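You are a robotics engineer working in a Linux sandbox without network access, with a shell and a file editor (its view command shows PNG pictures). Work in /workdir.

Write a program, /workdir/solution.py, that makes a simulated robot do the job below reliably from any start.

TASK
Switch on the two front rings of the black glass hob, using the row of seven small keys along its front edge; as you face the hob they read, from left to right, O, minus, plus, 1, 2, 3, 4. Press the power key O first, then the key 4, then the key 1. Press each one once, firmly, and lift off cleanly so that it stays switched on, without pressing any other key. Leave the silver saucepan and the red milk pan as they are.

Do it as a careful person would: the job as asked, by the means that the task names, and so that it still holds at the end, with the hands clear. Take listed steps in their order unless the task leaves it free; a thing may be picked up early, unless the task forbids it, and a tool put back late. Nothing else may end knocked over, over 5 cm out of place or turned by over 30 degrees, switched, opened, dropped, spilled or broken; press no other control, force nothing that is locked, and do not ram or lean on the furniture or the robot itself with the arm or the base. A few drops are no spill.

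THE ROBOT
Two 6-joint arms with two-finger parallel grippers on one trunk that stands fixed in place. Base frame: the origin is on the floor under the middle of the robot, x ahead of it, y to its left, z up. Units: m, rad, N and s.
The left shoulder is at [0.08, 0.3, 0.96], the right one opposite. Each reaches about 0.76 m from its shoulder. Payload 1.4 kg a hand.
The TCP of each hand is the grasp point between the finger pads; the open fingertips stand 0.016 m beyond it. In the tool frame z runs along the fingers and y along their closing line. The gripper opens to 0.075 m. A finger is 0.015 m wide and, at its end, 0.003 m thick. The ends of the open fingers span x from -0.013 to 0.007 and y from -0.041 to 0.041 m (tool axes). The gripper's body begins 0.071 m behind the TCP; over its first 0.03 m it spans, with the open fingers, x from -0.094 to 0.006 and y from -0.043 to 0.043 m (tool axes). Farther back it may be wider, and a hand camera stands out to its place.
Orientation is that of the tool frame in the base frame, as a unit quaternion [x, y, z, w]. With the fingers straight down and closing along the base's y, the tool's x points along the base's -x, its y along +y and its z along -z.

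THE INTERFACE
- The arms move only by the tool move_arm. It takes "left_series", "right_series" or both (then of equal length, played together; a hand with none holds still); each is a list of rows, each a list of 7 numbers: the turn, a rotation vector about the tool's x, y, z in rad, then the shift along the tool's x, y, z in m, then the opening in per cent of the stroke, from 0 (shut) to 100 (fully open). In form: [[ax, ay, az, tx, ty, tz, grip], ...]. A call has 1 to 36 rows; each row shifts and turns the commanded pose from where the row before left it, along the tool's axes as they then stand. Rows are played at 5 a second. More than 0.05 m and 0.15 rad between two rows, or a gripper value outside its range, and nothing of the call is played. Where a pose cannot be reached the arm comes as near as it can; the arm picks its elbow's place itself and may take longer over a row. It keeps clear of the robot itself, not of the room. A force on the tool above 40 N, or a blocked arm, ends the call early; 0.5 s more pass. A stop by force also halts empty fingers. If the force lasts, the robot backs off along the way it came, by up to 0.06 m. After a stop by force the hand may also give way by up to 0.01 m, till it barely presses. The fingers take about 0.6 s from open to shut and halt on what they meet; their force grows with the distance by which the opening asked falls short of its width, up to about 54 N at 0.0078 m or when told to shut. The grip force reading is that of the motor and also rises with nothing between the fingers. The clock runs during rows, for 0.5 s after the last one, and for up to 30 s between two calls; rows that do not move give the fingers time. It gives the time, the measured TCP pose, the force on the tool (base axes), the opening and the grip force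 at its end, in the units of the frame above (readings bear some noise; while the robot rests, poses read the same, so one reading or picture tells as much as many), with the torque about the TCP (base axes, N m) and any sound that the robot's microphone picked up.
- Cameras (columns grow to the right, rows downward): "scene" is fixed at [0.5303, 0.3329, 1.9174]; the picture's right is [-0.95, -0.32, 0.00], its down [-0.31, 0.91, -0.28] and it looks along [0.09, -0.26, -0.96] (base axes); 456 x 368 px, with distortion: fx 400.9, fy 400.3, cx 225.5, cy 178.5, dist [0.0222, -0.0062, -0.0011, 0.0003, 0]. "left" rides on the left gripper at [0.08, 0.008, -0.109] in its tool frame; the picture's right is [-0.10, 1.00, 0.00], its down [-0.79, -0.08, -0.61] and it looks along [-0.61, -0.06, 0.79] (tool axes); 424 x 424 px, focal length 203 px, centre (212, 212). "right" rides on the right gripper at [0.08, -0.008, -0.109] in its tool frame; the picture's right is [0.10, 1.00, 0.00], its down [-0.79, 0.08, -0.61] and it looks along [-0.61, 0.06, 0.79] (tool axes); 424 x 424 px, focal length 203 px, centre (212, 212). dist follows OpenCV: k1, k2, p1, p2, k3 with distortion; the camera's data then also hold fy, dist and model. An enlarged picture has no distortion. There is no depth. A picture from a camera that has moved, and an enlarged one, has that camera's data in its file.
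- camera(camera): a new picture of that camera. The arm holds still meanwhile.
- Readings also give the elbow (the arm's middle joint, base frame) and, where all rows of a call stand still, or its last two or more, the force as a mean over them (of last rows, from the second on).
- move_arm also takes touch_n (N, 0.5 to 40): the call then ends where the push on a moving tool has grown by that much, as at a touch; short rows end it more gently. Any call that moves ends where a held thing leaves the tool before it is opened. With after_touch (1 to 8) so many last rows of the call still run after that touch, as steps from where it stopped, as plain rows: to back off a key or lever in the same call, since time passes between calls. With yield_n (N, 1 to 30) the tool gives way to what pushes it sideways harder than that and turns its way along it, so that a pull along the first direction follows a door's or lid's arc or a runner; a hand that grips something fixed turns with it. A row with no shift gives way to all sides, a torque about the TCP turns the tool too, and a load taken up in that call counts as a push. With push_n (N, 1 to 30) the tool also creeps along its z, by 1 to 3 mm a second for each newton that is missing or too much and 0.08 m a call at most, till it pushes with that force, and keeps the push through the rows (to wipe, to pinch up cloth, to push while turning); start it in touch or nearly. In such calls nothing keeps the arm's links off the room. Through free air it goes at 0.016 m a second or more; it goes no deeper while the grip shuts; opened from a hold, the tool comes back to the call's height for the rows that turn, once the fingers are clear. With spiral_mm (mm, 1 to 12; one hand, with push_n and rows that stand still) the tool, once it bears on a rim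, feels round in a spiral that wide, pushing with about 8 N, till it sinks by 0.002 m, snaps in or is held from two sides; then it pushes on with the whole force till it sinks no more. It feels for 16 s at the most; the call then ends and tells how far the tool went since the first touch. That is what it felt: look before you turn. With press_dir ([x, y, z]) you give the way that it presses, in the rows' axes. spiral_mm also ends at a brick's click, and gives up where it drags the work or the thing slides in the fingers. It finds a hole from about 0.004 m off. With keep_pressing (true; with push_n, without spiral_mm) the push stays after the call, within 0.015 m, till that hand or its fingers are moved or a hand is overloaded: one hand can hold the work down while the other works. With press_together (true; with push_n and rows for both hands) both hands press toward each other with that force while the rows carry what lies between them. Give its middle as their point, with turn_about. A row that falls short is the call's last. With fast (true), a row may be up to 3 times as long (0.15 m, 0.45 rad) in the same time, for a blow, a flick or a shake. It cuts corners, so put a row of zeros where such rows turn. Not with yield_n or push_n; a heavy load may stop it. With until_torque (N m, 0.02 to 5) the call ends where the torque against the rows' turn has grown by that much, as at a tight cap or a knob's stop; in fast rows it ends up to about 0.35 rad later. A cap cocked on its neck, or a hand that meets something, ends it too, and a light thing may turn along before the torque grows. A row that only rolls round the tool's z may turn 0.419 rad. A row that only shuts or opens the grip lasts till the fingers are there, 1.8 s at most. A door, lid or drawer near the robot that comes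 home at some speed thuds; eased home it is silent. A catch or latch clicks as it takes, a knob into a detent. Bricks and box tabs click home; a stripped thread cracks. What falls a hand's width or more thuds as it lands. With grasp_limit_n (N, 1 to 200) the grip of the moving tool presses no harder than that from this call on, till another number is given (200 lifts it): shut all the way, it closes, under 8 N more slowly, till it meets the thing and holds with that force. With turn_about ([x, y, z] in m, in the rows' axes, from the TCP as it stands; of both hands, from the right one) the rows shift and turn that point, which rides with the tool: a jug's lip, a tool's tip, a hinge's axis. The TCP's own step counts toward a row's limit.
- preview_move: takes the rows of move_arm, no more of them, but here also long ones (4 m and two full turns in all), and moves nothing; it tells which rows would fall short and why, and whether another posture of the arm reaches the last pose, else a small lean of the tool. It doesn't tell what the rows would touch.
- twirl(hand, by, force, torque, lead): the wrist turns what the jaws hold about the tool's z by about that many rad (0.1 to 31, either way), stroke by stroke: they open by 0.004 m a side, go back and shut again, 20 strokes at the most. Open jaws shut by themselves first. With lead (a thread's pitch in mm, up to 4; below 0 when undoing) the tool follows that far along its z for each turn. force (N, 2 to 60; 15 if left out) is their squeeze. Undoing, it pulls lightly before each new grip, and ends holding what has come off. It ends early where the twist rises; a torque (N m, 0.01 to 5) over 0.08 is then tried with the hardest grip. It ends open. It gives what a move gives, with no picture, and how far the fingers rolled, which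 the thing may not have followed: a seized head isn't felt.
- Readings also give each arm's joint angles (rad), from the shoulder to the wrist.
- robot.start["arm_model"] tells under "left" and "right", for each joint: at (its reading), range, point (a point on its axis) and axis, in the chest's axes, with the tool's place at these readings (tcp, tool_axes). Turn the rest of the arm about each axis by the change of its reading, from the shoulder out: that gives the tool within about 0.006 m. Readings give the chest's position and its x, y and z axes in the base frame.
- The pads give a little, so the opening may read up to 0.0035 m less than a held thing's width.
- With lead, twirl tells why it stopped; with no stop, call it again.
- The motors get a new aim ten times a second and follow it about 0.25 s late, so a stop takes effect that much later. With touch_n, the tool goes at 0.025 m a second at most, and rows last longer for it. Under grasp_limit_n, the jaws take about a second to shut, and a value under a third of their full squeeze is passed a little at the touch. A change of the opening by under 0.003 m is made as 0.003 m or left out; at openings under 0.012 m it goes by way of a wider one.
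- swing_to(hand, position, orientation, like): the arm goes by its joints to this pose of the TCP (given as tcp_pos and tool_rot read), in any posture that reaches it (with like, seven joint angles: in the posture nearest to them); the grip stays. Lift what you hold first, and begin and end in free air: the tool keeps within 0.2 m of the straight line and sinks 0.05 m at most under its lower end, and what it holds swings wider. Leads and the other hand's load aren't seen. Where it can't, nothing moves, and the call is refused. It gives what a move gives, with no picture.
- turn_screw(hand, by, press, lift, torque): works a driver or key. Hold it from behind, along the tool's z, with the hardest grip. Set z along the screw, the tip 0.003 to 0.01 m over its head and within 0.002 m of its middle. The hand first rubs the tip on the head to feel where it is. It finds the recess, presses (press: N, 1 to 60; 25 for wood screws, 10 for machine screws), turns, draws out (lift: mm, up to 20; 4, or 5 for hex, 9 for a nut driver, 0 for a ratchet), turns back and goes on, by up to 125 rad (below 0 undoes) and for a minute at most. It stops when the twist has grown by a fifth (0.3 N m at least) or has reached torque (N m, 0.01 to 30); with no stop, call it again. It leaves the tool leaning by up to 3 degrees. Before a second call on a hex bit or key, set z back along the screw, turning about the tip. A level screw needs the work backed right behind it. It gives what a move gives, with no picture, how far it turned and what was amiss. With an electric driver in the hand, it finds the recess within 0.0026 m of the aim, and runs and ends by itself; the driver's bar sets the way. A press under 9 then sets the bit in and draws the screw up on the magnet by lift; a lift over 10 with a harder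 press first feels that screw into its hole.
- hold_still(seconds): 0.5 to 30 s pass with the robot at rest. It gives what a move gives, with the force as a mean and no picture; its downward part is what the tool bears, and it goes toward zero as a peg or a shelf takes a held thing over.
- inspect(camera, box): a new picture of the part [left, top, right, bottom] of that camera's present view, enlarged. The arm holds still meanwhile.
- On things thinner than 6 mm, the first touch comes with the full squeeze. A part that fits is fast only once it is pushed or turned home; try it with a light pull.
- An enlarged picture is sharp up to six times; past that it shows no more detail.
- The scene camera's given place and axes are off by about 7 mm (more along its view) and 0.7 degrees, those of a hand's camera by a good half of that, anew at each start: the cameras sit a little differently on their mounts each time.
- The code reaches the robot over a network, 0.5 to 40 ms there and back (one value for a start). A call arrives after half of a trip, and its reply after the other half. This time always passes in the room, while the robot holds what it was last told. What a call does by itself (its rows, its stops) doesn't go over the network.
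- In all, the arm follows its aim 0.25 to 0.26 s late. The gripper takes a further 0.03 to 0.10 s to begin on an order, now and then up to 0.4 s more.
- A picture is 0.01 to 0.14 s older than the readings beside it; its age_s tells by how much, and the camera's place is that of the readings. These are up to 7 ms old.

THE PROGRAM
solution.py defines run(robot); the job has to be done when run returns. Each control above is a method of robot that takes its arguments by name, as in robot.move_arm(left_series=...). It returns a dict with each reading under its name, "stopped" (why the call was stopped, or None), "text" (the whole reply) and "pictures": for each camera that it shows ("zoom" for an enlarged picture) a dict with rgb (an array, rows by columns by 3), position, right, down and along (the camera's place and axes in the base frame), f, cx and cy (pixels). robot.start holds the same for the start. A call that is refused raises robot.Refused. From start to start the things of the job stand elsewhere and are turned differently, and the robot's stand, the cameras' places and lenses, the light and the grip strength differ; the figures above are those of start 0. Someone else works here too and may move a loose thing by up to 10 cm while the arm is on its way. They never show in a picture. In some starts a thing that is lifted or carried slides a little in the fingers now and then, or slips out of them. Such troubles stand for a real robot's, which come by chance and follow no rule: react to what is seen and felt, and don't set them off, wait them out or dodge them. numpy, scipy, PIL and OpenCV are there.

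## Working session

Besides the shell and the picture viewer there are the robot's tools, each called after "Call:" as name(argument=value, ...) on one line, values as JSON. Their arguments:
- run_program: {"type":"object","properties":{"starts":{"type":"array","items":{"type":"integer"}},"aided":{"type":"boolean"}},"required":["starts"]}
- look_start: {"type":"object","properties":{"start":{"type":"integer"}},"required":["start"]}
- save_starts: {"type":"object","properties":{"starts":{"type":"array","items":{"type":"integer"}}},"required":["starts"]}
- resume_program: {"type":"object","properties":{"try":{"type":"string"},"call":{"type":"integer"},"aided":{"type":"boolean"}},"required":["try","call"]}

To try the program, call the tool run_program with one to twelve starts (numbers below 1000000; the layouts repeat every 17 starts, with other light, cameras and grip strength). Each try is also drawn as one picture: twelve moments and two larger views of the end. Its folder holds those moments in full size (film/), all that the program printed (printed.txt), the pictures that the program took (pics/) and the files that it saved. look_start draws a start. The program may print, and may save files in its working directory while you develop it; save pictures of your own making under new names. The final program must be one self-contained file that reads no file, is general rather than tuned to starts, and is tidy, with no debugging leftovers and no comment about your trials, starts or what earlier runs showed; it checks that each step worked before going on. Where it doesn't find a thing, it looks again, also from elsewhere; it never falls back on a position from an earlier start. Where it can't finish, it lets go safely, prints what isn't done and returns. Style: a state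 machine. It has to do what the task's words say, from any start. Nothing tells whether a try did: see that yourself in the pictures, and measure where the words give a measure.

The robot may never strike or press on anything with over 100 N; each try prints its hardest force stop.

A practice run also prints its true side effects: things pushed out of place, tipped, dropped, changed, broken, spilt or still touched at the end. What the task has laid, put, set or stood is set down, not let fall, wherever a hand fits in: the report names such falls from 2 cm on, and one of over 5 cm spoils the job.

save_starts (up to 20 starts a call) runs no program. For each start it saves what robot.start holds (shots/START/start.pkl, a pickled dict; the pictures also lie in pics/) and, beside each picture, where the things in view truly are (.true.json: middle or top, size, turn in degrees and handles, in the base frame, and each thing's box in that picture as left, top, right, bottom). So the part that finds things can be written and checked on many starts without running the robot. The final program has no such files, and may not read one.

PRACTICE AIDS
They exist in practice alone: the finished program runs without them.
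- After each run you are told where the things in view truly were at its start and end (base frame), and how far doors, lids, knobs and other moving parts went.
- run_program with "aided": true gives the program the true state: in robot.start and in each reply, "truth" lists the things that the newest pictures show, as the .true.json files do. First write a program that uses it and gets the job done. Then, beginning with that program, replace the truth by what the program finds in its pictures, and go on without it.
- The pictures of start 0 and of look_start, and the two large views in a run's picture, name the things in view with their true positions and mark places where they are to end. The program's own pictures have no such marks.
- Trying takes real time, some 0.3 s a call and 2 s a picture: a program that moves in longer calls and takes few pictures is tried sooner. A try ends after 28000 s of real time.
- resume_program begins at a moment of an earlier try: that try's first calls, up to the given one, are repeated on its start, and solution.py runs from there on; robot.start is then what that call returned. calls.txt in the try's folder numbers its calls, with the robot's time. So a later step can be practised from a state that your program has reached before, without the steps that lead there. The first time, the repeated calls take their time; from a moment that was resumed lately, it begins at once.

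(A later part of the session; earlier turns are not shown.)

Call:
run_program(starts=[210,211,212,213,214,215,216,217,218,219,220])

```text
start 210: the program ran to its end; ended at 80 s after 66 calls; force stops 0; side effects: none; picture: runs/024_start210/film.png
truly, at the start (base frame, m): hob power key middle [0.554, 0.308, 0.911], slid to -0.0 (shut 0.0, open 0.002); hob four zone key middle [0.554, 0.048, 0.911], slid to -0.0 (shut 0.0, open 0.002); hob one zone key middle [0.554, 0.168, 0.911], slid to -0.0 (shut 0.0, open 0.002); hob two zone key middle [0.554, 0.128, 0.911], slid to -0.0 (shut 0.0, open 0.002); hob three zone key middle [0.554, 0.088, 0.911], slid to -0.0 (shut 0.0, open 0.002); hob plus key middle [0.554, 0.228, 0.911], slid to -0.0 (shut 0.0, open 0.002); hob minus key middle [0.554, 0.268, 0.911], slid to -0.0 (shut 0.0, open 0.002); milk pan middle [0.806, -0.016, 0.962], turned -16.0 degrees; saucepan middle [0.714, 0.259, 0.97], turned -176.0 degrees; oven function knob middle [0.498, 0.326, 0.8], turned to -0.0 degrees (shut 0.0, open 180.0); oven temperature knob middle [0.498, 0.028, 0.8], turned to -0.0 degrees (shut 0.0, open 260.0); fridge door middle [0.527, -0.615, 1.065], turned to 0.0 degrees (shut 0.0, open 100.0); white tub middle [0.325, 0.685, 0.92], turned 0.0 degrees; lid middle [0.325, 0.685, 0.935], turned 0.0 degrees; oven door middle [0.517, 0.178, 0.509], turned to -0.0 degrees (shut 0.0, open 86.0); oven manual middle [0.735, 0.565, 0.915], turned 42.0 degrees
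truly, at the end (base frame, m): hob power key middle [0.554, 0.308, 0.911], slid to -0.0 (shut 0.0, open 0.002); hob four zone key middle [0.554, 0.048, 0.911], slid to -0.0 (shut 0.0, open 0.002); hob one zone key middle [0.554, 0.168, 0.911], slid to -0.0 (shut 0.0, open 0.002); hob two zone key middle [0.554, 0.128, 0.911], slid to -0.0 (shut 0.0, open 0.002); hob three zone key middle [0.554, 0.088, 0.911], slid to -0.0 (shut 0.0, open 0.002); hob plus key middle [0.554, 0.228, 0.911], slid to -0.0 (shut 0.0, open 0.002); hob minus key middle [0.554, 0.268, 0.911], slid to -0.0 (shut 0.0, open 0.002); milk pan middle [0.806, -0.016, 0.962], turned -16.0 degrees; saucepan middle [0.714, 0.259, 0.97], turned -176.0 degrees; oven function knob middle [0.498, 0.326, 0.8], turned to -0.0 degrees (shut 0.0, open 180.0); fridge door middle [0.527, -0.615, 1.065], turned to 0.0 degrees (shut 0.0, open 100.0); lid middle [0.325, 0.685, 0.935], turned 0.0 degrees; white tub middle [0.325, 0.685, 0.92], turned 0.0 degrees; oven temperature knob middle [0.498, 0.028, 0.8], turned to -0.0 degrees (shut 0.0, open 260.0)
truly, parts that move: hob power key slides from 0 (shut) to 2 (open) mm: -0 at the start, -0 to 1.3 on the way, -0 at the end; hob four zone key slides from 0 (shut) to 2 (open) mm: -0 at the start, -0 to 1.2 on the way, -0 at the end; hob one zone key slides from 0 (shut) to 2 (open) mm: -0 at the start, -0 to 1.2 on the way, -0 at the end; hob two zone key slides from 0 (shut) to 2 (open) mm: -0 at the start, -0 to -0 on the way, -0 at the end; hob three zone key slides from 0 (shut) to 2 (open) mm: -0 at the start, -0 to -0 on the way, -0 at the end; hob plus key slides from 0 (shut) to 2 (open) mm: -0 at the start, -0 to -0 on the way, -0 at the end; hob minus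 key slides from 0 (shut) to 2 (open) mm: -0 at the start, -0 to -0 on the way, -0 at the end; oven function knob turns from 0 (shut) to 180 (open) degrees: -0 at the start, -0 to -0 on the way, -0 at the end
key O clicked on
key 4 clicked on
ring 4 glows
key 1 clicked on
ring 1 glows
done: both front rings are on

start 211: the program ran to its end; ended at 87 s after 71 calls; force stops 0; side effects: none; picture: runs/024_start211/film.png
truly, at the start (base frame, m): hob power key middle [0.554, 0.258, 0.911], slid to -0.0 (shut 0.0, open 0.002); hob four zone key middle [0.554, -0.002, 0.911], slid to -0.0 (shut 0.0, open 0.002); hob one zone key middle [0.554, 0.118, 0.911], slid to -0.0 (shut 0.0, open 0.002); hob two zone key middle [0.554, 0.078, 0.911], slid to -0.0 (shut 0.0, open 0.002); hob three zone key middle [0.554, 0.038, 0.911], slid to -0.0 (shut 0.0, open 0.002); hob plus key middle [0.554, 0.178, 0.911], slid to -0.0 (shut 0.0, open 0.002); hob minus key middle [0.554, 0.218, 0.911], slid to -0.0 (shut 0.0, open 0.002); milk pan middle [0.706, 0.013, 0.962], turned -31.0 degrees; saucepan middle [0.798, 0.256, 0.97], turned 0.0 degrees; oven function knob middle [0.498, 0.276, 0.8], turned to -0.0 degrees (shut 0.0, open 180.0); oven temperature knob middle [0.498, -0.022, 0.8], turned to -0.0 degrees (shut 0.0, open 260.0); white tub middle [0.325, 0.635, 0.92], turned 0.0 degrees; lid middle [0.325, 0.635, 0.935], turned 0.0 degrees; oven manual middle [0.735, 0.515, 0.915], turned 42.0 degrees; oven door middle [0.517, 0.128, 0.509], turned to -0.0 degrees (shut 0.0, open 86.0); fridge door middle [0.527, -0.665, 1.065], turned to 0.0 degrees (shut 0.0, open 100.0)
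truly, at the end (base frame, m): hob power key middle [0.554, 0.258, 0.911], slid to -0.0 (shut 0.0, open 0.002); hob four zone key middle [0.554, -0.002, 0.911], slid to -0.0 (shut 0.0, open 0.002); hob one zone key middle [0.554, 0.118, 0.911], slid to -0.0 (shut 0.0, open 0.002); hob two zone key middle [0.554, 0.078, 0.911], slid to -0.0 (shut 0.0, open 0.002); hob three zone key middle [0.554, 0.038, 0.911], slid to -0.0 (shut 0.0, open 0.002); hob plus key middle [0.554, 0.178, 0.911], slid to -0.0 (shut 0.0, open 0.002); hob minus key middle [0.554, 0.218, 0.911], slid to -0.0 (shut 0.0, open 0.002); milk pan middle [0.706, 0.013, 0.962], turned -31.0 degrees; saucepan middle [0.798, 0.256, 0.97], turned 0.0 degrees; oven function knob middle [0.498, 0.276, 0.8], turned to -0.0 degrees (shut 0.0, open 180.0); lid middle [0.325, 0.635, 0.935], turned 0.0 degrees; white tub middle [0.325, 0.635, 0.92], turned 0.0 degrees; oven temperature knob middle [0.498, -0.022, 0.8], turned to -0.0 degrees (shut 0.0, open 260.0); fridge door middle [0.527, -0.665, 1.065], turned to 0.0 degrees (shut 0.0, open 100.0)
truly, parts that move: hob power key slides from 0 (shut) to 2 (open) mm: -0 at the start, -0 to 1.4 on the way, -0 at the end; hob four zone key slides from 0 (shut) to 2 (open) mm: -0 at the start, -0 to 1.3 on the way, -0 at the end; hob one zone key slides from 0 (shut) to 2 (open) mm: -0 at the start, -0 to 1.3 on the way, -0 at the end; hob two zone key slides from 0 (shut) to 2 (open) mm: -0 at the start, -0 to -0 on the way, -0 at the end; hob three zone key slides from 0 (shut) to 2 (open) mm: -0 at the start, -0 to -0 on the way, -0 at the end; hob plus key slides from 0 (shut) to 2 (open) mm: -0 at the start, -0 to -0 on the way, -0 at the end; hob minus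 key slides from 0 (shut) to 2 (open) mm: -0 at the start, -0 to -0 on the way, -0 at the end; oven function knob turns from 0 (shut) to 180 (open) degrees: -0 at the start, -0 to -0 on the way, -0 at the end
key O clicked on
key 4 clicked on
ring 4 glows
key 1 clicked on
ring 1 glows
done: both front rings are on

start 212: the program ran to its end; ended at 83 s after 66 calls; force stops 0; side effects: none; picture: runs/024_start212/film.png
truly, at the start (base frame, m): hob power key middle [0.554, 0.258, 0.911], slid to -0.0 (shut 0.0, open 0.002); hob four zone key middle [0.554, -0.002, 0.911], slid to -0.0 (shut 0.0, open 0.002); hob one zone key middle [0.554, 0.118, 0.911], slid to -0.0 (shut 0.0, open 0.002); hob two zone key middle [0.554, 0.078, 0.911], slid to -0.0 (shut 0.0, open 0.002); hob three zone key middle [0.554, 0.038, 0.911], slid to -0.0 (shut 0.0, open 0.002); hob plus key middle [0.554, 0.178, 0.911], slid to -0.0 (shut 0.0, open 0.002); hob minus key middle [0.554, 0.218, 0.911], slid to -0.0 (shut 0.0, open 0.002); milk pan middle [0.794, -0.083, 0.962], turned 8.0 degrees; saucepan middle [0.798, 0.256, 0.97], turned 0.0 degrees; oven function knob middle [0.498, 0.276, 0.8], turned to -0.0 degrees (shut 0.0, open 180.0); oven temperature knob middle [0.498, -0.022, 0.8], turned to -0.0 degrees (shut 0.0, open 260.0); white tub middle [0.325, 0.635, 0.92], turned 0.0 degrees; lid middle [0.325, 0.635, 0.935], turned 0.0 degrees; oven manual middle [0.735, 0.515, 0.915], turned 42.0 degrees; fridge door middle [0.527, -0.665, 1.065], turned to 0.0 degrees (shut 0.0, open 100.0); oven door middle [0.517, 0.128, 0.509], turned to -0.0 degrees (shut 0.0, open 86.0)
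truly, at the end (base frame, m): hob power key middle [0.554, 0.258, 0.911], slid to -0.0 (shut 0.0, open 0.002); hob four zone key middle [0.554, -0.002, 0.911], slid to -0.0 (shut 0.0, open 0.002); hob one zone key middle [0.554, 0.118, 0.911], slid to -0.0 (shut 0.0, open 0.002); hob two zone key middle [0.554, 0.078, 0.911], slid to -0.0 (shut 0.0, open 0.002); hob three zone key middle [0.554, 0.038, 0.911], slid to -0.0 (shut 0.0, open 0.002); hob plus key middle [0.554, 0.178, 0.911], slid to -0.0 (shut 0.0, open 0.002); hob minus key middle [0.554, 0.218, 0.911], slid to -0.0 (shut 0.0, open 0.002); milk pan middle [0.794, -0.083, 0.962], turned 8.0 degrees; saucepan middle [0.798, 0.256, 0.97], turned 0.0 degrees; oven function knob middle [0.498, 0.276, 0.8], turned to -0.0 degrees (shut 0.0, open 180.0); lid middle [0.325, 0.635, 0.935], turned 0.0 degrees; white tub middle [0.325, 0.635, 0.92], turned 0.0 degrees; oven temperature knob middle [0.498, -0.022, 0.8], turned to -0.0 degrees (shut 0.0, open 260.0); fridge door middle [0.527, -0.665, 1.065], turned to 0.0 degrees (shut 0.0, open 100.0)
truly, parts that move: hob power key slides from 0 (shut) to 2 (open) mm: -0 at the start, -0 to 1.3 on the way, -0 at the end; hob four zone key slides from 0 (shut) to 2 (open) mm: -0 at the start, -0 to 1.3 on the way, -0 at the end; hob one zone key slides from 0 (shut) to 2 (open) mm: -0 at the start, -0 to 1.4 on the way, -0 at the end; hob two zone key slides from 0 (shut) to 2 (open) mm: -0 at the start, -0 to -0 on the way, -0 at the end; hob three zone key slides from 0 (shut) to 2 (open) mm: -0 at the start, -0 to -0 on the way, -0 at the end; hob plus key slides from 0 (shut) to 2 (open) mm: -0 at the start, -0 to -0 on the way, -0 at the end; hob minus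 key slides from 0 (shut) to 2 (open) mm: -0 at the start, -0 to -0 on the way, -0 at the end; oven function knob turns from 0 (shut) to 180 (open) degrees: -0 at the start, -0 to -0 on the way, -0 at the end
key O clicked on
key 4 clicked on
ring 4 glows
key 1 clicked on
ring 1 glows
done: both front rings are on

start 213: the program ran to its end; ended at 84 s after 68 calls; force stops 0; side effects: none; picture: runs/024_start213/film.png
truly, at the start (base frame, m): hob power key middle [0.554, 0.208, 0.911], slid to -0.0 (shut 0.0, open 0.002); hob four zone key middle [0.554, -0.052, 0.911], slid to -0.0 (shut 0.0, open 0.002); hob one zone key middle [0.554, 0.068, 0.911], slid to -0.0 (shut 0.0, open 0.002); hob two zone key middle [0.554, 0.028, 0.911], slid to -0.0 (shut 0.0, open 0.002); hob three zone key middle [0.554, -0.012, 0.911], slid to -0.0 (shut 0.0, open 0.002); hob plus key middle [0.554, 0.128, 0.911], slid to -0.0 (shut 0.0, open 0.002); hob minus key middle [0.554, 0.168, 0.911], slid to -0.0 (shut 0.0, open 0.002); milk pan middle [0.717, -0.106, 0.962], turned -157.0 degrees; saucepan middle [0.785, 0.15, 0.97], turned 2.0 degrees; oven function knob middle [0.498, 0.226, 0.8], turned to -0.0 degrees (shut 0.0, open 180.0); oven temperature knob middle [0.498, -0.073, 0.8], turned to -0.0 degrees (shut 0.0, open 260.0); white tub middle [0.325, 0.585, 0.92], turned 0.0 degrees; lid middle [0.325, 0.585, 0.935], turned 0.0 degrees; oven manual middle [0.735, 0.465, 0.915], turned 42.0 degrees; pan cupboard door middle [0.253, 0.49, 0.508], turned to 0.0 degrees (shut 0.0, open 100.0)
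truly, at the end (base frame, m): hob power key middle [0.554, 0.208, 0.911], slid to -0.0 (shut 0.0, open 0.002); hob four zone key middle [0.554, -0.052, 0.911], slid to -0.0 (shut 0.0, open 0.002); hob one zone key middle [0.554, 0.068, 0.911], slid to -0.0 (shut 0.0, open 0.002); hob two zone key middle [0.554, 0.028, 0.911], slid to -0.0 (shut 0.0, open 0.002); hob three zone key middle [0.554, -0.012, 0.911], slid to -0.0 (shut 0.0, open 0.002); hob plus key middle [0.554, 0.128, 0.911], slid to -0.0 (shut 0.0, open 0.002); hob minus key middle [0.554, 0.168, 0.911], slid to -0.0 (shut 0.0, open 0.002); milk pan middle [0.717, -0.106, 0.962], turned -157.0 degrees; saucepan middle [0.785, 0.15, 0.97], turned 2.0 degrees; lid middle [0.325, 0.585, 0.935], turned 0.0 degrees; white tub middle [0.325, 0.585, 0.92], turned 0.0 degrees; oven function knob middle [0.498, 0.226, 0.8], turned to -0.0 degrees (shut 0.0, open 180.0); oven temperature knob middle [0.498, -0.073, 0.8], turned to -0.0 degrees (shut 0.0, open 260.0)
truly, parts that move: hob power key slides from 0 (shut) to 2 (open) mm: -0 at the start, -0 to 1.3 on the way, -0 at the end; hob four zone key slides from 0 (shut) to 2 (open) mm: -0 at the start, -0 to 1.1 on the way, -0 at the end; hob one zone key slides from 0 (shut) to 2 (open) mm: -0 at the start, -0 to 1.4 on the way, -0 at the end; hob two zone key slides from 0 (shut) to 2 (open) mm: -0 at the start, -0 to -0 on the way, -0 at the end; hob three zone key slides from 0 (shut) to 2 (open) mm: -0 at the start, -0 to -0 on the way, -0 at the end; hob plus key slides from 0 (shut) to 2 (open) mm: -0 at the start, -0 to -0 on the way, -0 at the end; hob minus key slides from 0 (shut) to 2 (open) mm: -0 at the start, -0 to -0 on the way, -0 at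 the end; oven function knob turns from 0 (shut) to 180 (open) degrees: -0 at the start, -0 to -0 on the way, -0 at the end
key O clicked on
key 4 clicked on
ring 4 glows
key 1 clicked on
ring 1 glows
done: both front rings are on

start 214: the program ran to its end; ended at 86 s after 70 calls; force stops 0; side effects: none; picture: runs/024_start214/film.png
truly, at the start (base frame, m): hob power key middle [0.504, 0.258, 0.911], slid to -0.0 (shut 0.0, open 0.002); hob four zone key middle [0.504, -0.002, 0.911], slid to -0.0 (shut 0.0, open 0.002); hob one zone key middle [0.504, 0.118, 0.911], slid to -0.0 (shut 0.0, open 0.002); hob two zone key middle [0.504, 0.078, 0.911], slid to -0.0 (shut 0.0, open 0.002); hob three zone key middle [0.504, 0.038, 0.911], slid to -0.0 (shut 0.0, open 0.002); hob plus key middle [0.504, 0.178, 0.911], slid to -0.0 (shut 0.0, open 0.002); hob minus key middle [0.504, 0.218, 0.911], slid to -0.0 (shut 0.0, open 0.002); milk pan middle [0.714, 0.009, 0.962], turned 25.0 degrees; saucepan middle [0.748, 0.256, 0.97], turned 0.0 degrees; oven function knob middle [0.448, 0.276, 0.8], turned to -0.0 degrees (shut 0.0, open 180.0); oven temperature knob middle [0.448, -0.022, 0.8], turned to -0.0 degrees (shut 0.0, open 260.0); white tub middle [0.275, 0.635, 0.92], turned 0.0 degrees; lid middle [0.275, 0.635, 0.935], turned 0.0 degrees; fridge door middle [0.477, -0.665, 1.065], turned to 0.0 degrees (shut 0.0, open 100.0); oven manual middle [0.685, 0.515, 0.915], turned 42.0 degrees; oven door middle [0.467, 0.128, 0.509], turned to -0.0 degrees (shut 0.0, open 86.0)
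truly, at the end (base frame, m): hob power key middle [0.504, 0.258, 0.911], slid to -0.0 (shut 0.0, open 0.002); hob four zone key middle [0.504, -0.002, 0.911], slid to -0.0 (shut 0.0, open 0.002); hob one zone key middle [0.504, 0.118, 0.911], slid to -0.0 (shut 0.0, open 0.002); hob two zone key middle [0.504, 0.078, 0.911], slid to -0.0 (shut 0.0, open 0.002); hob three zone key middle [0.504, 0.038, 0.911], slid to -0.0 (shut 0.0, open 0.002); hob plus key middle [0.504, 0.178, 0.911], slid to -0.0 (shut 0.0, open 0.002); hob minus key middle [0.504, 0.218, 0.911], slid to -0.0 (shut 0.0, open 0.002); milk pan middle [0.714, 0.009, 0.962], turned 25.0 degrees; saucepan middle [0.748, 0.256, 0.97], turned 0.0 degrees; oven function knob middle [0.448, 0.276, 0.8], turned to -0.0 degrees (shut 0.0, open 180.0); lid middle [0.275, 0.635, 0.935], turned 0.0 degrees; white tub middle [0.275, 0.635, 0.92], turned 0.0 degrees; oven temperature knob middle [0.448, -0.022, 0.8], turned to -0.0 degrees (shut 0.0, open 260.0); fridge door middle [0.477, -0.665, 1.065], turned to 0.0 degrees (shut 0.0, open 100.0)
truly, parts that move: hob power key slides from 0 (shut) to 2 (open) mm: -0 at the start, -0 to 1.4 on the way, -0 at the end; hob four zone key slides from 0 (shut) to 2 (open) mm: -0 at the start, -0 to 1.3 on the way, -0 at the end; hob one zone key slides from 0 (shut) to 2 (open) mm: -0 at the start, -0 to 1.3 on the way, -0 at the end; hob two zone key slides from 0 (shut) to 2 (open) mm: -0 at the start, -0 to -0 on the way, -0 at the end; hob three zone key slides from 0 (shut) to 2 (open) mm: -0 at the start, -0 to -0 on the way, -0 at the end; hob plus key slides from 0 (shut) to 2 (open) mm: -0 at the start, -0 to -0 on the way, -0 at the end; hob minus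 key slides from 0 (shut) to 2 (open) mm: -0 at the start, -0 to -0 on the way, -0 at the end; oven function knob turns from 0 (shut) to 180 (open) degrees: -0 at the start, -0 to -0 on the way, -0 at the end
key O clicked on
key 4 clicked on
ring 4 glows
key 1 clicked on
ring 1 glows
done: both front rings are on

start 215: the program ran to its end; ended at 96 s after 72 calls; force stops 0; side effects: none; picture: runs/024_start215/film.png
truly, at the start (base frame, m): hob power key middle [0.604, 0.208, 0.911], slid to -0.0 (shut 0.0, open 0.002); hob four zone key middle [0.604, -0.052, 0.911], slid to -0.0 (shut 0.0, open 0.002); hob one zone key middle [0.604, 0.068, 0.911], slid to -0.0 (shut 0.0, open 0.002); hob two zone key middle [0.604, 0.028, 0.911], slid to -0.0 (shut 0.0, open 0.002); hob three zone key middle [0.604, -0.012, 0.911], slid to -0.0 (shut 0.0, open 0.002); hob plus key middle [0.604, 0.128, 0.911], slid to -0.0 (shut 0.0, open 0.002); hob minus key middle [0.604, 0.168, 0.911], slid to -0.0 (shut 0.0, open 0.002); milk pan middle [0.861, -0.074, 0.962], turned 15.0 degrees; saucepan middle [0.828, 0.159, 0.97], turned 8.0 degrees; oven function knob middle [0.548, 0.226, 0.8], turned to -0.0 degrees (shut 0.0, open 180.0); white tub middle [0.375, 0.585, 0.92], turned 0.0 degrees; oven temperature knob middle [0.548, -0.073, 0.8], turned to -0.0 degrees (shut 0.0, open 260.0); lid middle [0.375, 0.585, 0.935], turned 0.0 degrees; oven manual middle [0.785, 0.465, 0.915], turned 42.0 degrees; pan cupboard door middle [0.303, 0.49, 0.508], turned to 0.0 degrees (shut 0.0, open 100.0)
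truly, at the end (base frame, m): hob power key middle [0.604, 0.208, 0.911], slid to -0.0 (shut 0.0, open 0.002); hob four zone key middle [0.604, -0.052, 0.911], slid to -0.0 (shut 0.0, open 0.002); hob one zone key middle [0.604, 0.068, 0.911], slid to -0.0 (shut 0.0, open 0.002); hob two zone key middle [0.604, 0.028, 0.911], slid to -0.0 (shut 0.0, open 0.002); hob three zone key middle [0.604, -0.012, 0.911], slid to -0.0 (shut 0.0, open 0.002); hob plus key middle [0.604, 0.128, 0.911], slid to -0.0 (shut 0.0, open 0.002); hob minus key middle [0.604, 0.168, 0.911], slid to -0.0 (shut 0.0, open 0.002); milk pan middle [0.861, -0.074, 0.962], turned 15.0 degrees; saucepan middle [0.828, 0.159, 0.97], turned 8.0 degrees; lid middle [0.375, 0.585, 0.935], turned 0.0 degrees; white tub middle [0.375, 0.585, 0.92], turned 0.0 degrees; oven function knob middle [0.548, 0.226, 0.8], turned to -0.0 degrees (shut 0.0, open 180.0); oven temperature knob middle [0.548, -0.073, 0.8], turned to -0.0 degrees (shut 0.0, open 260.0)
truly, parts that move: hob power key slides from 0 (shut) to 2 (open) mm: -0 at the start, -0 to 1.2 on the way, -0 at the end; hob four zone key slides from 0 (shut) to 2 (open) mm: -0 at the start, -0 to 1.1 on the way, -0 at the end; hob one zone key slides from 0 (shut) to 2 (open) mm: -0 at the start, -0 to 1.2 on the way, -0 at the end; hob two zone key slides from 0 (shut) to 2 (open) mm: -0 at the start, -0 to -0 on the way, -0 at the end; hob three zone key slides from 0 (shut) to 2 (open) mm: -0 at the start, -0 to -0 on the way, -0 at the end; hob plus key slides from 0 (shut) to 2 (open) mm: -0 at the start, -0 to -0 on the way, -0 at the end; hob minus key slides from 0 (shut) to 2 (open) mm: -0 at the start, -0 to -0 on the way, -0 at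 the end; oven function knob turns from 0 (shut) to 180 (open) degrees: -0 at the start, -0 to -0 on the way, -0 at the end
key O clicked on
key 4 clicked on
ring 4 glows
key 1 clicked on
ring 1 glows
done: both front rings are on

start 216: the program ran to its end; ended at 88 s after 70 calls; force stops 0; side effects: none; picture: runs/024_start216/film.png
truly, at the start (base frame, m): hob power key middle [0.504, 0.258, 0.911], slid to -0.0 (shut 0.0, open 0.002); hob four zone key middle [0.504, -0.002, 0.911], slid to -0.0 (shut 0.0, open 0.002); hob one zone key middle [0.504, 0.118, 0.911], slid to -0.0 (shut 0.0, open 0.002); hob two zone key middle [0.504, 0.078, 0.911], slid to -0.0 (shut 0.0, open 0.002); hob three zone key middle [0.504, 0.038, 0.911], slid to -0.0 (shut 0.0, open 0.002); hob plus key middle [0.504, 0.178, 0.911], slid to -0.0 (shut 0.0, open 0.002); hob minus key middle [0.504, 0.218, 0.911], slid to -0.0 (shut 0.0, open 0.002); milk pan middle [0.76, -0.066, 0.962], turned -2.0 degrees; saucepan middle [0.665, 0.211, 0.97], turned -7.0 degrees; oven function knob middle [0.448, 0.276, 0.8], turned to -0.0 degrees (shut 0.0, open 180.0); oven temperature knob middle [0.448, -0.022, 0.8], turned to -0.0 degrees (shut 0.0, open 260.0); white tub middle [0.275, 0.635, 0.92], turned 0.0 degrees; lid middle [0.275, 0.635, 0.935], turned 0.0 degrees; fridge door middle [0.477, -0.665, 1.065], turned to 0.0 degrees (shut 0.0, open 100.0); oven manual middle [0.685, 0.515, 0.915], turned 42.0 degrees; oven door middle [0.467, 0.128, 0.509], turned to -0.0 degrees (shut 0.0, open 86.0)
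truly, at the end (base frame, m): hob power key middle [0.504, 0.258, 0.911], slid to -0.0 (shut 0.0, open 0.002); hob four zone key middle [0.504, -0.002, 0.911], slid to -0.0 (shut 0.0, open 0.002); hob one zone key middle [0.504, 0.118, 0.911], slid to -0.0 (shut 0.0, open 0.002); hob two zone key middle [0.504, 0.078, 0.911], slid to -0.0 (shut 0.0, open 0.002); hob three zone key middle [0.504, 0.038, 0.911], slid to -0.0 (shut 0.0, open 0.002); hob plus key middle [0.504, 0.178, 0.911], slid to -0.0 (shut 0.0, open 0.002); hob minus key middle [0.504, 0.218, 0.911], slid to -0.0 (shut 0.0, open 0.002); milk pan middle [0.76, -0.066, 0.962], turned -2.0 degrees; saucepan middle [0.665, 0.211, 0.97], turned -7.0 degrees; oven function knob middle [0.448, 0.276, 0.8], turned to -0.0 degrees (shut 0.0, open 180.0); lid middle [0.275, 0.635, 0.935], turned 0.0 degrees; white tub middle [0.275, 0.635, 0.92], turned 0.0 degrees; oven temperature knob middle [0.448, -0.022, 0.8], turned to -0.0 degrees (shut 0.0, open 260.0); fridge door middle [0.477, -0.665, 1.065], turned to 0.0 degrees (shut 0.0, open 100.0)
truly, parts that move: hob power key slides from 0 (shut) to 2 (open) mm: -0 at the start, -0 to 1.3 on the way, -0 at the end; hob four zone key slides from 0 (shut) to 2 (open) mm: -0 at the start, -0 to 1.3 on the way, -0 at the end; hob one zone key slides from 0 (shut) to 2 (open) mm: -0 at the start, -0 to 1.3 on the way, -0 at the end; hob two zone key slides from 0 (shut) to 2 (open) mm: -0 at the start, -0 to -0 on the way, -0 at the end; hob three zone key slides from 0 (shut) to 2 (open) mm: -0 at the start, -0 to -0 on the way, -0 at the end; hob plus key slides from 0 (shut) to 2 (open) mm: -0 at the start, -0 to -0 on the way, -0 at the end; hob minus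 key slides from 0 (shut) to 2 (open) mm: -0 at the start, -0 to -0 on the way, -0 at the end; oven function knob turns from 0 (shut) to 180 (open) degrees: -0 at the start, -0 to -0 on the way, -0 at the end
key O clicked on
key 4 clicked on
ring 4 glows
key 1 clicked on
ring 1 glows
done: both front rings are on

start 217: the program ran to its end; ended at 85 s after 66 calls; force stops 0; side effects: none; picture: runs/024_start217/film.png
truly, at the start (base frame, m): hob power key middle [0.554, 0.258, 0.911], slid to -0.0 (shut 0.0, open 0.002); hob four zone key middle [0.554, -0.002, 0.911], slid to -0.0 (shut 0.0, open 0.002); hob one zone key middle [0.554, 0.118, 0.911], slid to -0.0 (shut 0.0, open 0.002); hob two zone key middle [0.554, 0.078, 0.911], slid to -0.0 (shut 0.0, open 0.002); hob three zone key middle [0.554, 0.038, 0.911], slid to -0.0 (shut 0.0, open 0.002); hob plus key middle [0.554, 0.178, 0.911], slid to -0.0 (shut 0.0, open 0.002); hob minus key middle [0.554, 0.218, 0.911], slid to -0.0 (shut 0.0, open 0.002); milk pan middle [0.75, -0.04, 0.962], turned -61.0 degrees; saucepan middle [0.65, 0.236, 0.97], turned -178.0 degrees; oven function knob middle [0.498, 0.276, 0.8], turned to -0.0 degrees (shut 0.0, open 180.0); oven temperature knob middle [0.498, -0.022, 0.8], turned to -0.0 degrees (shut 0.0, open 260.0); oven manual middle [0.735, 0.515, 0.915], turned 42.0 degrees; fridge door middle [0.527, -0.665, 1.065], turned to 0.0 degrees (shut 0.0, open 100.0); oven door middle [0.517, 0.128, 0.509], turned to -0.0 degrees (shut 0.0, open 86.0)
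truly, at the end (base frame, m): hob power key middle [0.554, 0.258, 0.911], slid to -0.0 (shut 0.0, open 0.002); hob four zone key middle [0.554, -0.002, 0.911], slid to -0.0 (shut 0.0, open 0.002); hob one zone key middle [0.554, 0.118, 0.911], slid to -0.0 (shut 0.0, open 0.002); hob two zone key middle [0.554, 0.078, 0.911], slid to -0.0 (shut 0.0, open 0.002); hob three zone key middle [0.554, 0.038, 0.911], slid to -0.0 (shut 0.0, open 0.002); hob plus key middle [0.554, 0.178, 0.911], slid to -0.0 (shut 0.0, open 0.002); hob minus key middle [0.554, 0.218, 0.911], slid to -0.0 (shut 0.0, open 0.002); milk pan middle [0.75, -0.04, 0.962], turned -61.0 degrees; saucepan middle [0.65, 0.236, 0.97], turned -178.0 degrees; oven function knob middle [0.498, 0.276, 0.8], turned to -0.0 degrees (shut 0.0, open 180.0); oven temperature knob middle [0.498, -0.022, 0.8], turned to -0.0 degrees (shut 0.0, open 260.0); fridge door middle [0.527, -0.665, 1.065], turned to 0.0 degrees (shut 0.0, open 100.0)
truly, parts that move: hob power key slides from 0 (shut) to 2 (open) mm: -0 at the start, -0 to 1.3 on the way, -0 at the end; hob four zone key slides from 0 (shut) to 2 (open) mm: -0 at the start, -0 to 1.2 on the way, -0 at the end; hob one zone key slides from 0 (shut) to 2 (open) mm: -0 at the start, -0 to 1.3 on the way, -0 at the end; hob two zone key slides from 0 (shut) to 2 (open) mm: -0 at the start, -0 to -0 on the way, -0 at the end; hob three zone key slides from 0 (shut) to 2 (open) mm: -0 at the start, -0 to -0 on the way, -0 at the end; hob plus key slides from 0 (shut) to 2 (open) mm: -0 at the start, -0 to -0 on the way, -0 at the end; hob minus key slides from 0 (shut) to 2 (open) mm: -0 at the start, -0 to -0 on the way, -0 at the end; oven function knob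 turns from 0 (shut) to 180 (open) degrees: -0 at the start, -0 to -0 on the way, -0 at the end
key O clicked on
key 4 clicked on
ring 4 glows
key 1 clicked on
ring 1 glows
done: both front rings are on

start 218: the program ran to its end; ended at 81 s after 65 calls; force stops 0; side effects: none; picture: runs/024_start218/film.png
truly, at the start (base frame, m): hob power key middle [0.504, 0.258, 0.911], slid to -0.0 (shut 0.0, open 0.002); hob four zone key middle [0.504, -0.002, 0.911], slid to -0.0 (shut 0.0, open 0.002); hob one zone key middle [0.504, 0.118, 0.911], slid to -0.0 (shut 0.0, open 0.002); hob two zone key middle [0.504, 0.078, 0.911], slid to -0.0 (shut 0.0, open 0.002); hob three zone key middle [0.504, 0.038, 0.911], slid to -0.0 (shut 0.0, open 0.002); hob plus key middle [0.504, 0.178, 0.911], slid to -0.0 (shut 0.0, open 0.002); hob minus key middle [0.504, 0.218, 0.911], slid to -0.0 (shut 0.0, open 0.002); milk pan middle [0.665, 0.01, 0.962], turned -176.0 degrees; saucepan middle [0.626, 0.232, 0.97], turned -177.0 degrees; oven function knob middle [0.448, 0.276, 0.8], turned to -0.0 degrees (shut 0.0, open 180.0); oven temperature knob middle [0.448, -0.022, 0.8], turned to -0.0 degrees (shut 0.0, open 260.0); fridge door middle [0.477, -0.665, 1.065], turned to 0.0 degrees (shut 0.0, open 100.0); oven manual middle [0.685, 0.515, 0.915], turned 42.0 degrees; oven door middle [0.467, 0.128, 0.509], turned to -0.0 degrees (shut 0.0, open 86.0)
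truly, at the end (base frame, m): hob power key middle [0.504, 0.258, 0.911], slid to -0.0 (shut 0.0, open 0.002); hob four zone key middle [0.504, -0.002, 0.911], slid to -0.0 (shut 0.0, open 0.002); hob one zone key middle [0.504, 0.118, 0.911], slid to -0.0 (shut 0.0, open 0.002); hob two zone key middle [0.504, 0.078, 0.911], slid to -0.0 (shut 0.0, open 0.002); hob three zone key middle [0.504, 0.038, 0.911], slid to -0.0 (shut 0.0, open 0.002); hob plus key middle [0.504, 0.178, 0.911], slid to -0.0 (shut 0.0, open 0.002); hob minus key middle [0.504, 0.218, 0.911], slid to -0.0 (shut 0.0, open 0.002); milk pan middle [0.665, 0.01, 0.962], turned -176.0 degrees; saucepan middle [0.626, 0.232, 0.97], turned -177.0 degrees; oven function knob middle [0.448, 0.276, 0.8], turned to -0.0 degrees (shut 0.0, open 180.0); fridge door middle [0.477, -0.665, 1.065], turned to 0.0 degrees (shut 0.0, open 100.0); oven temperature knob middle [0.448, -0.022, 0.8], turned to -0.0 degrees (shut 0.0, open 260.0)
truly, parts that move: hob power key slides from 0 (shut) to 2 (open) mm: -0 at the start, -0 to 1.1 on the way, -0 at the end; hob four zone key slides from 0 (shut) to 2 (open) mm: -0 at the start, -0 to 1.3 on the way, -0 at the end; hob one zone key slides from 0 (shut) to 2 (open) mm: -0 at the start, -0 to 1.4 on the way, -0 at the end; hob two zone key slides from 0 (shut) to 2 (open) mm: -0 at the start, -0 to -0 on the way, -0 at the end; hob three zone key slides from 0 (shut) to 2 (open) mm: -0 at the start, -0 to -0 on the way, -0 at the end; hob plus key slides from 0 (shut) to 2 (open) mm: -0 at the start, -0 to -0 on the way, -0 at the end; hob minus key slides from 0 (shut) to 2 (open) mm: -0 at the start, -0 to -0 on the way, -0 at the end; oven function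 knob turns from 0 (shut) to 180 (open) degrees: -0 at the start, -0 to -0 on the way, -0 at the end
key O clicked on
key 4 clicked on
ring 4 glows
key 1 clicked on
ring 1 glows
done: both front rings are on

start 219: the program ran to its end; ended at 85 s after 66 calls; force stops 0; side effects: none; picture: runs/024_start219/film.png
truly, at the start (base frame, m): hob power key middle [0.554, 0.258, 0.911], slid to -0.0 (shut 0.0, open 0.002); hob four zone key middle [0.554, -0.002, 0.911], slid to -0.0 (shut 0.0, open 0.002); hob one zone key middle [0.554, 0.118, 0.911], slid to -0.0 (shut 0.0, open 0.002); hob two zone key middle [0.554, 0.078, 0.911], slid to -0.0 (shut 0.0, open 0.002); hob three zone key middle [0.554, 0.038, 0.911], slid to -0.0 (shut 0.0, open 0.002); hob plus key middle [0.554, 0.178, 0.911], slid to -0.0 (shut 0.0, open 0.002); hob minus key middle [0.554, 0.218, 0.911], slid to -0.0 (shut 0.0, open 0.002); milk pan middle [0.689, -0.054, 0.962], turned -161.0 degrees; saucepan middle [0.721, 0.207, 0.97], turned -4.0 degrees; oven function knob middle [0.498, 0.276, 0.8], turned to -0.0 degrees (shut 0.0, open 180.0); oven temperature knob middle [0.498, -0.022, 0.8], turned to -0.0 degrees (shut 0.0, open 260.0); oven manual middle [0.735, 0.515, 0.915], turned 42.0 degrees; fridge door middle [0.527, -0.665, 1.065], turned to 0.0 degrees (shut 0.0, open 100.0); oven door middle [0.517, 0.128, 0.509], turned to -0.0 degrees (shut 0.0, open 86.0)
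truly, at the end (base frame, m): hob power key middle [0.554, 0.258, 0.911], slid to -0.0 (shut 0.0, open 0.002); hob four zone key middle [0.554, -0.002, 0.911], slid to -0.0 (shut 0.0, open 0.002); hob one zone key middle [0.554, 0.118, 0.911], slid to -0.0 (shut 0.0, open 0.002); hob two zone key middle [0.554, 0.078, 0.911], slid to -0.0 (shut 0.0, open 0.002); hob three zone key middle [0.554, 0.038, 0.911], slid to -0.0 (shut 0.0, open 0.002); hob plus key middle [0.554, 0.178, 0.911], slid to -0.0 (shut 0.0, open 0.002); hob minus key middle [0.554, 0.218, 0.911], slid to -0.0 (shut 0.0, open 0.002); milk pan middle [0.689, -0.054, 0.962], turned -161.0 degrees; saucepan middle [0.721, 0.207, 0.97], turned -4.0 degrees; oven function knob middle [0.498, 0.276, 0.8], turned to -0.0 degrees (shut 0.0, open 180.0); oven temperature knob middle [0.498, -0.022, 0.8], turned to -0.0 degrees (shut 0.0, open 260.0); fridge door middle [0.527, -0.665, 1.065], turned to 0.0 degrees (shut 0.0, open 100.0)
truly, parts that move: hob power key slides from 0 (shut) to 2 (open) mm: -0 at the start, -0 to 1.1 on the way, -0 at the end; hob four zone key slides from 0 (shut) to 2 (open) mm: -0 at the start, -0 to 1.2 on the way, -0 at the end; hob one zone key slides from 0 (shut) to 2 (open) mm: -0 at the start, -0 to 1.3 on the way, -0 at the end; hob two zone key slides from 0 (shut) to 2 (open) mm: -0 at the start, -0 to -0 on the way, -0 at the end; hob three zone key slides from 0 (shut) to 2 (open) mm: -0 at the start, -0 to -0 on the way, -0 at the end; hob plus key slides from 0 (shut) to 2 (open) mm: -0 at the start, -0 to -0 on the way, -0 at the end; hob minus key slides from 0 (shut) to 2 (open) mm: -0 at the start, -0 to -0 on the way, -0 at the end; oven function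 knob turns from 0 (shut) to 180 (open) degrees: -0 at the start, -0 to -0 on the way, -0 at the end
key O clicked on
key 4 clicked on
ring 4 glows
key 1 clicked on
ring 1 glows
done: both front rings are on

start 220: the program ran to its end; ended at 78 s after 65 calls; force stops 0; side effects: none; picture: runs/024_start220/film.png
truly, at the start (base frame, m): hob power key middle [0.504, 0.258, 0.911], slid to -0.0 (shut 0.0, open 0.002); hob four zone key middle [0.504, -0.002, 0.911], slid to -0.0 (shut 0.0, open 0.002); hob one zone key middle [0.504, 0.118, 0.911], slid to -0.0 (shut 0.0, open 0.002); hob two zone key middle [0.504, 0.078, 0.911], slid to -0.0 (shut 0.0, open 0.002); hob three zone key middle [0.504, 0.038, 0.911], slid to -0.0 (shut 0.0, open 0.002); hob plus key middle [0.504, 0.178, 0.911], slid to -0.0 (shut 0.0, open 0.002); hob minus key middle [0.504, 0.218, 0.911], slid to -0.0 (shut 0.0, open 0.002); milk pan middle [0.745, -0.077, 0.962], turned -6.0 degrees; saucepan middle [0.748, 0.256, 0.97], turned 0.0 degrees; oven function knob middle [0.448, 0.276, 0.8], turned to -0.0 degrees (shut 0.0, open 180.0); oven temperature knob middle [0.448, -0.022, 0.8], turned to -0.0 degrees (shut 0.0, open 260.0); white tub middle [0.275, 0.635, 0.92], turned 0.0 degrees; lid middle [0.275, 0.635, 0.935], turned 0.0 degrees; fridge door middle [0.477, -0.665, 1.065], turned to 0.0 degrees (shut 0.0, open 100.0); oven manual middle [0.685, 0.515, 0.915], turned 42.0 degrees; oven door middle [0.467, 0.128, 0.509], turned to -0.0 degrees (shut 0.0, open 86.0)
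truly, at the end (base frame, m): hob power key middle [0.504, 0.258, 0.911], slid to -0.0 (shut 0.0, open 0.002); hob four zone key middle [0.504, -0.002, 0.911], slid to -0.0 (shut 0.0, open 0.002); hob one zone key middle [0.504, 0.118, 0.911], slid to -0.0 (shut 0.0, open 0.002); hob two zone key middle [0.504, 0.078, 0.911], slid to -0.0 (shut 0.0, open 0.002); hob three zone key middle [0.504, 0.038, 0.911], slid to -0.0 (shut 0.0, open 0.002); hob plus key middle [0.504, 0.178, 0.911], slid to -0.0 (shut 0.0, open 0.002); hob minus key middle [0.504, 0.218, 0.911], slid to -0.0 (shut 0.0, open 0.002); milk pan middle [0.745, -0.077, 0.962], turned -6.0 degrees; saucepan middle [0.748, 0.256, 0.97], turned 0.0 degrees; oven function knob middle [0.448, 0.276, 0.8], turned to -0.0 degrees (shut 0.0, open 180.0); lid middle [0.275, 0.635, 0.935], turned 0.0 degrees; white tub middle [0.275, 0.635, 0.92], turned 0.0 degrees; fridge door middle [0.477, -0.665, 1.065], turned to 0.0 degrees (shut 0.0, open 100.0); oven temperature knob middle [0.448, -0.022, 0.8], turned to -0.0 degrees (shut 0.0, open 260.0)
truly, parts that move: hob power key slides from 0 (shut) to 2 (open) mm: -0 at the start, -0 to 1.2 on the way, -0 at the end; hob four zone key slides from 0 (shut) to 2 (open) mm: -0 at the start, -0 to 1.2 on the way, -0 at the end; hob one zone key slides from 0 (shut) to 2 (open) mm: -0 at the start, -0 to 1.4 on the way, -0 at the end; hob two zone key slides from 0 (shut) to 2 (open) mm: -0 at the start, -0 to -0 on the way, -0 at the end; hob three zone key slides from 0 (shut) to 2 (open) mm: -0 at the start, -0 to -0 on the way, -0 at the end; hob plus key slides from 0 (shut) to 2 (open) mm: -0 at the start, -0 to -0 on the way, -0 at the end; hob minus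 key slides from 0 (shut) to 2 (open) mm: -0 at the start, -0 to -0 on the way, -0 at the end; oven function knob turns from 0 (shut) to 180 (open) degrees: -0 at the start, -0 to -0 on the way, -0 at the end
key O clicked on
key 4 clicked on
ring 4 glows
key 1 clicked on
ring 1 glows
done: both front rings are on
```

```bash
cd /workdir && ls runs/024_start220 runs/024_start220/film; python3 - <<'EOF'
import glob
from PIL import Image, ImageDraw
ds=sorted(glob.glob('runs/023_start*')+glob.glob('runs/024_start*'))
for part,sub in enumerate((ds[:9],ds[9:])):
    W,H=456,368
    out=Image.new('RGB',(3*W,3*H))
    for i,d in enumerate(sub):
        f=sorted(glob.glob(d+'/film/*'))
        f=[x for x in f if x.endswith(('.png','.jpg'))]
        im=Image.open(f[11] if len(f)>=12 else f[-1]).convert('RGB').resize((W,H))
        ImageDraw.Draw(im).text((4,4),d.split('_')[-1],fill=(0,255,0))
        out.paste(im,(i%3*W,i//3*H))
    out.save(f'dev/final_ends_{part}.png')
EOF
md5sum solution.py dev/sol.py
```

```text
runs/024_start220:
calls.txt
film
film.png
pics
printed.txt
solution.py

runs/024_start220/film:
00_0s.png
01_6s.png
02_13s.png
03_18s.png
04_24s.png
05_30s.png
06_41s.png
07_48s.png
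08_56s.png
09_61s.png
10_78s.png
11_78s.png
9ec72799f0b080513ed41ed5a04a1e32  solution.py
9ec72799f0b080513ed41ed5a04a1e32  dev/sol.py
```

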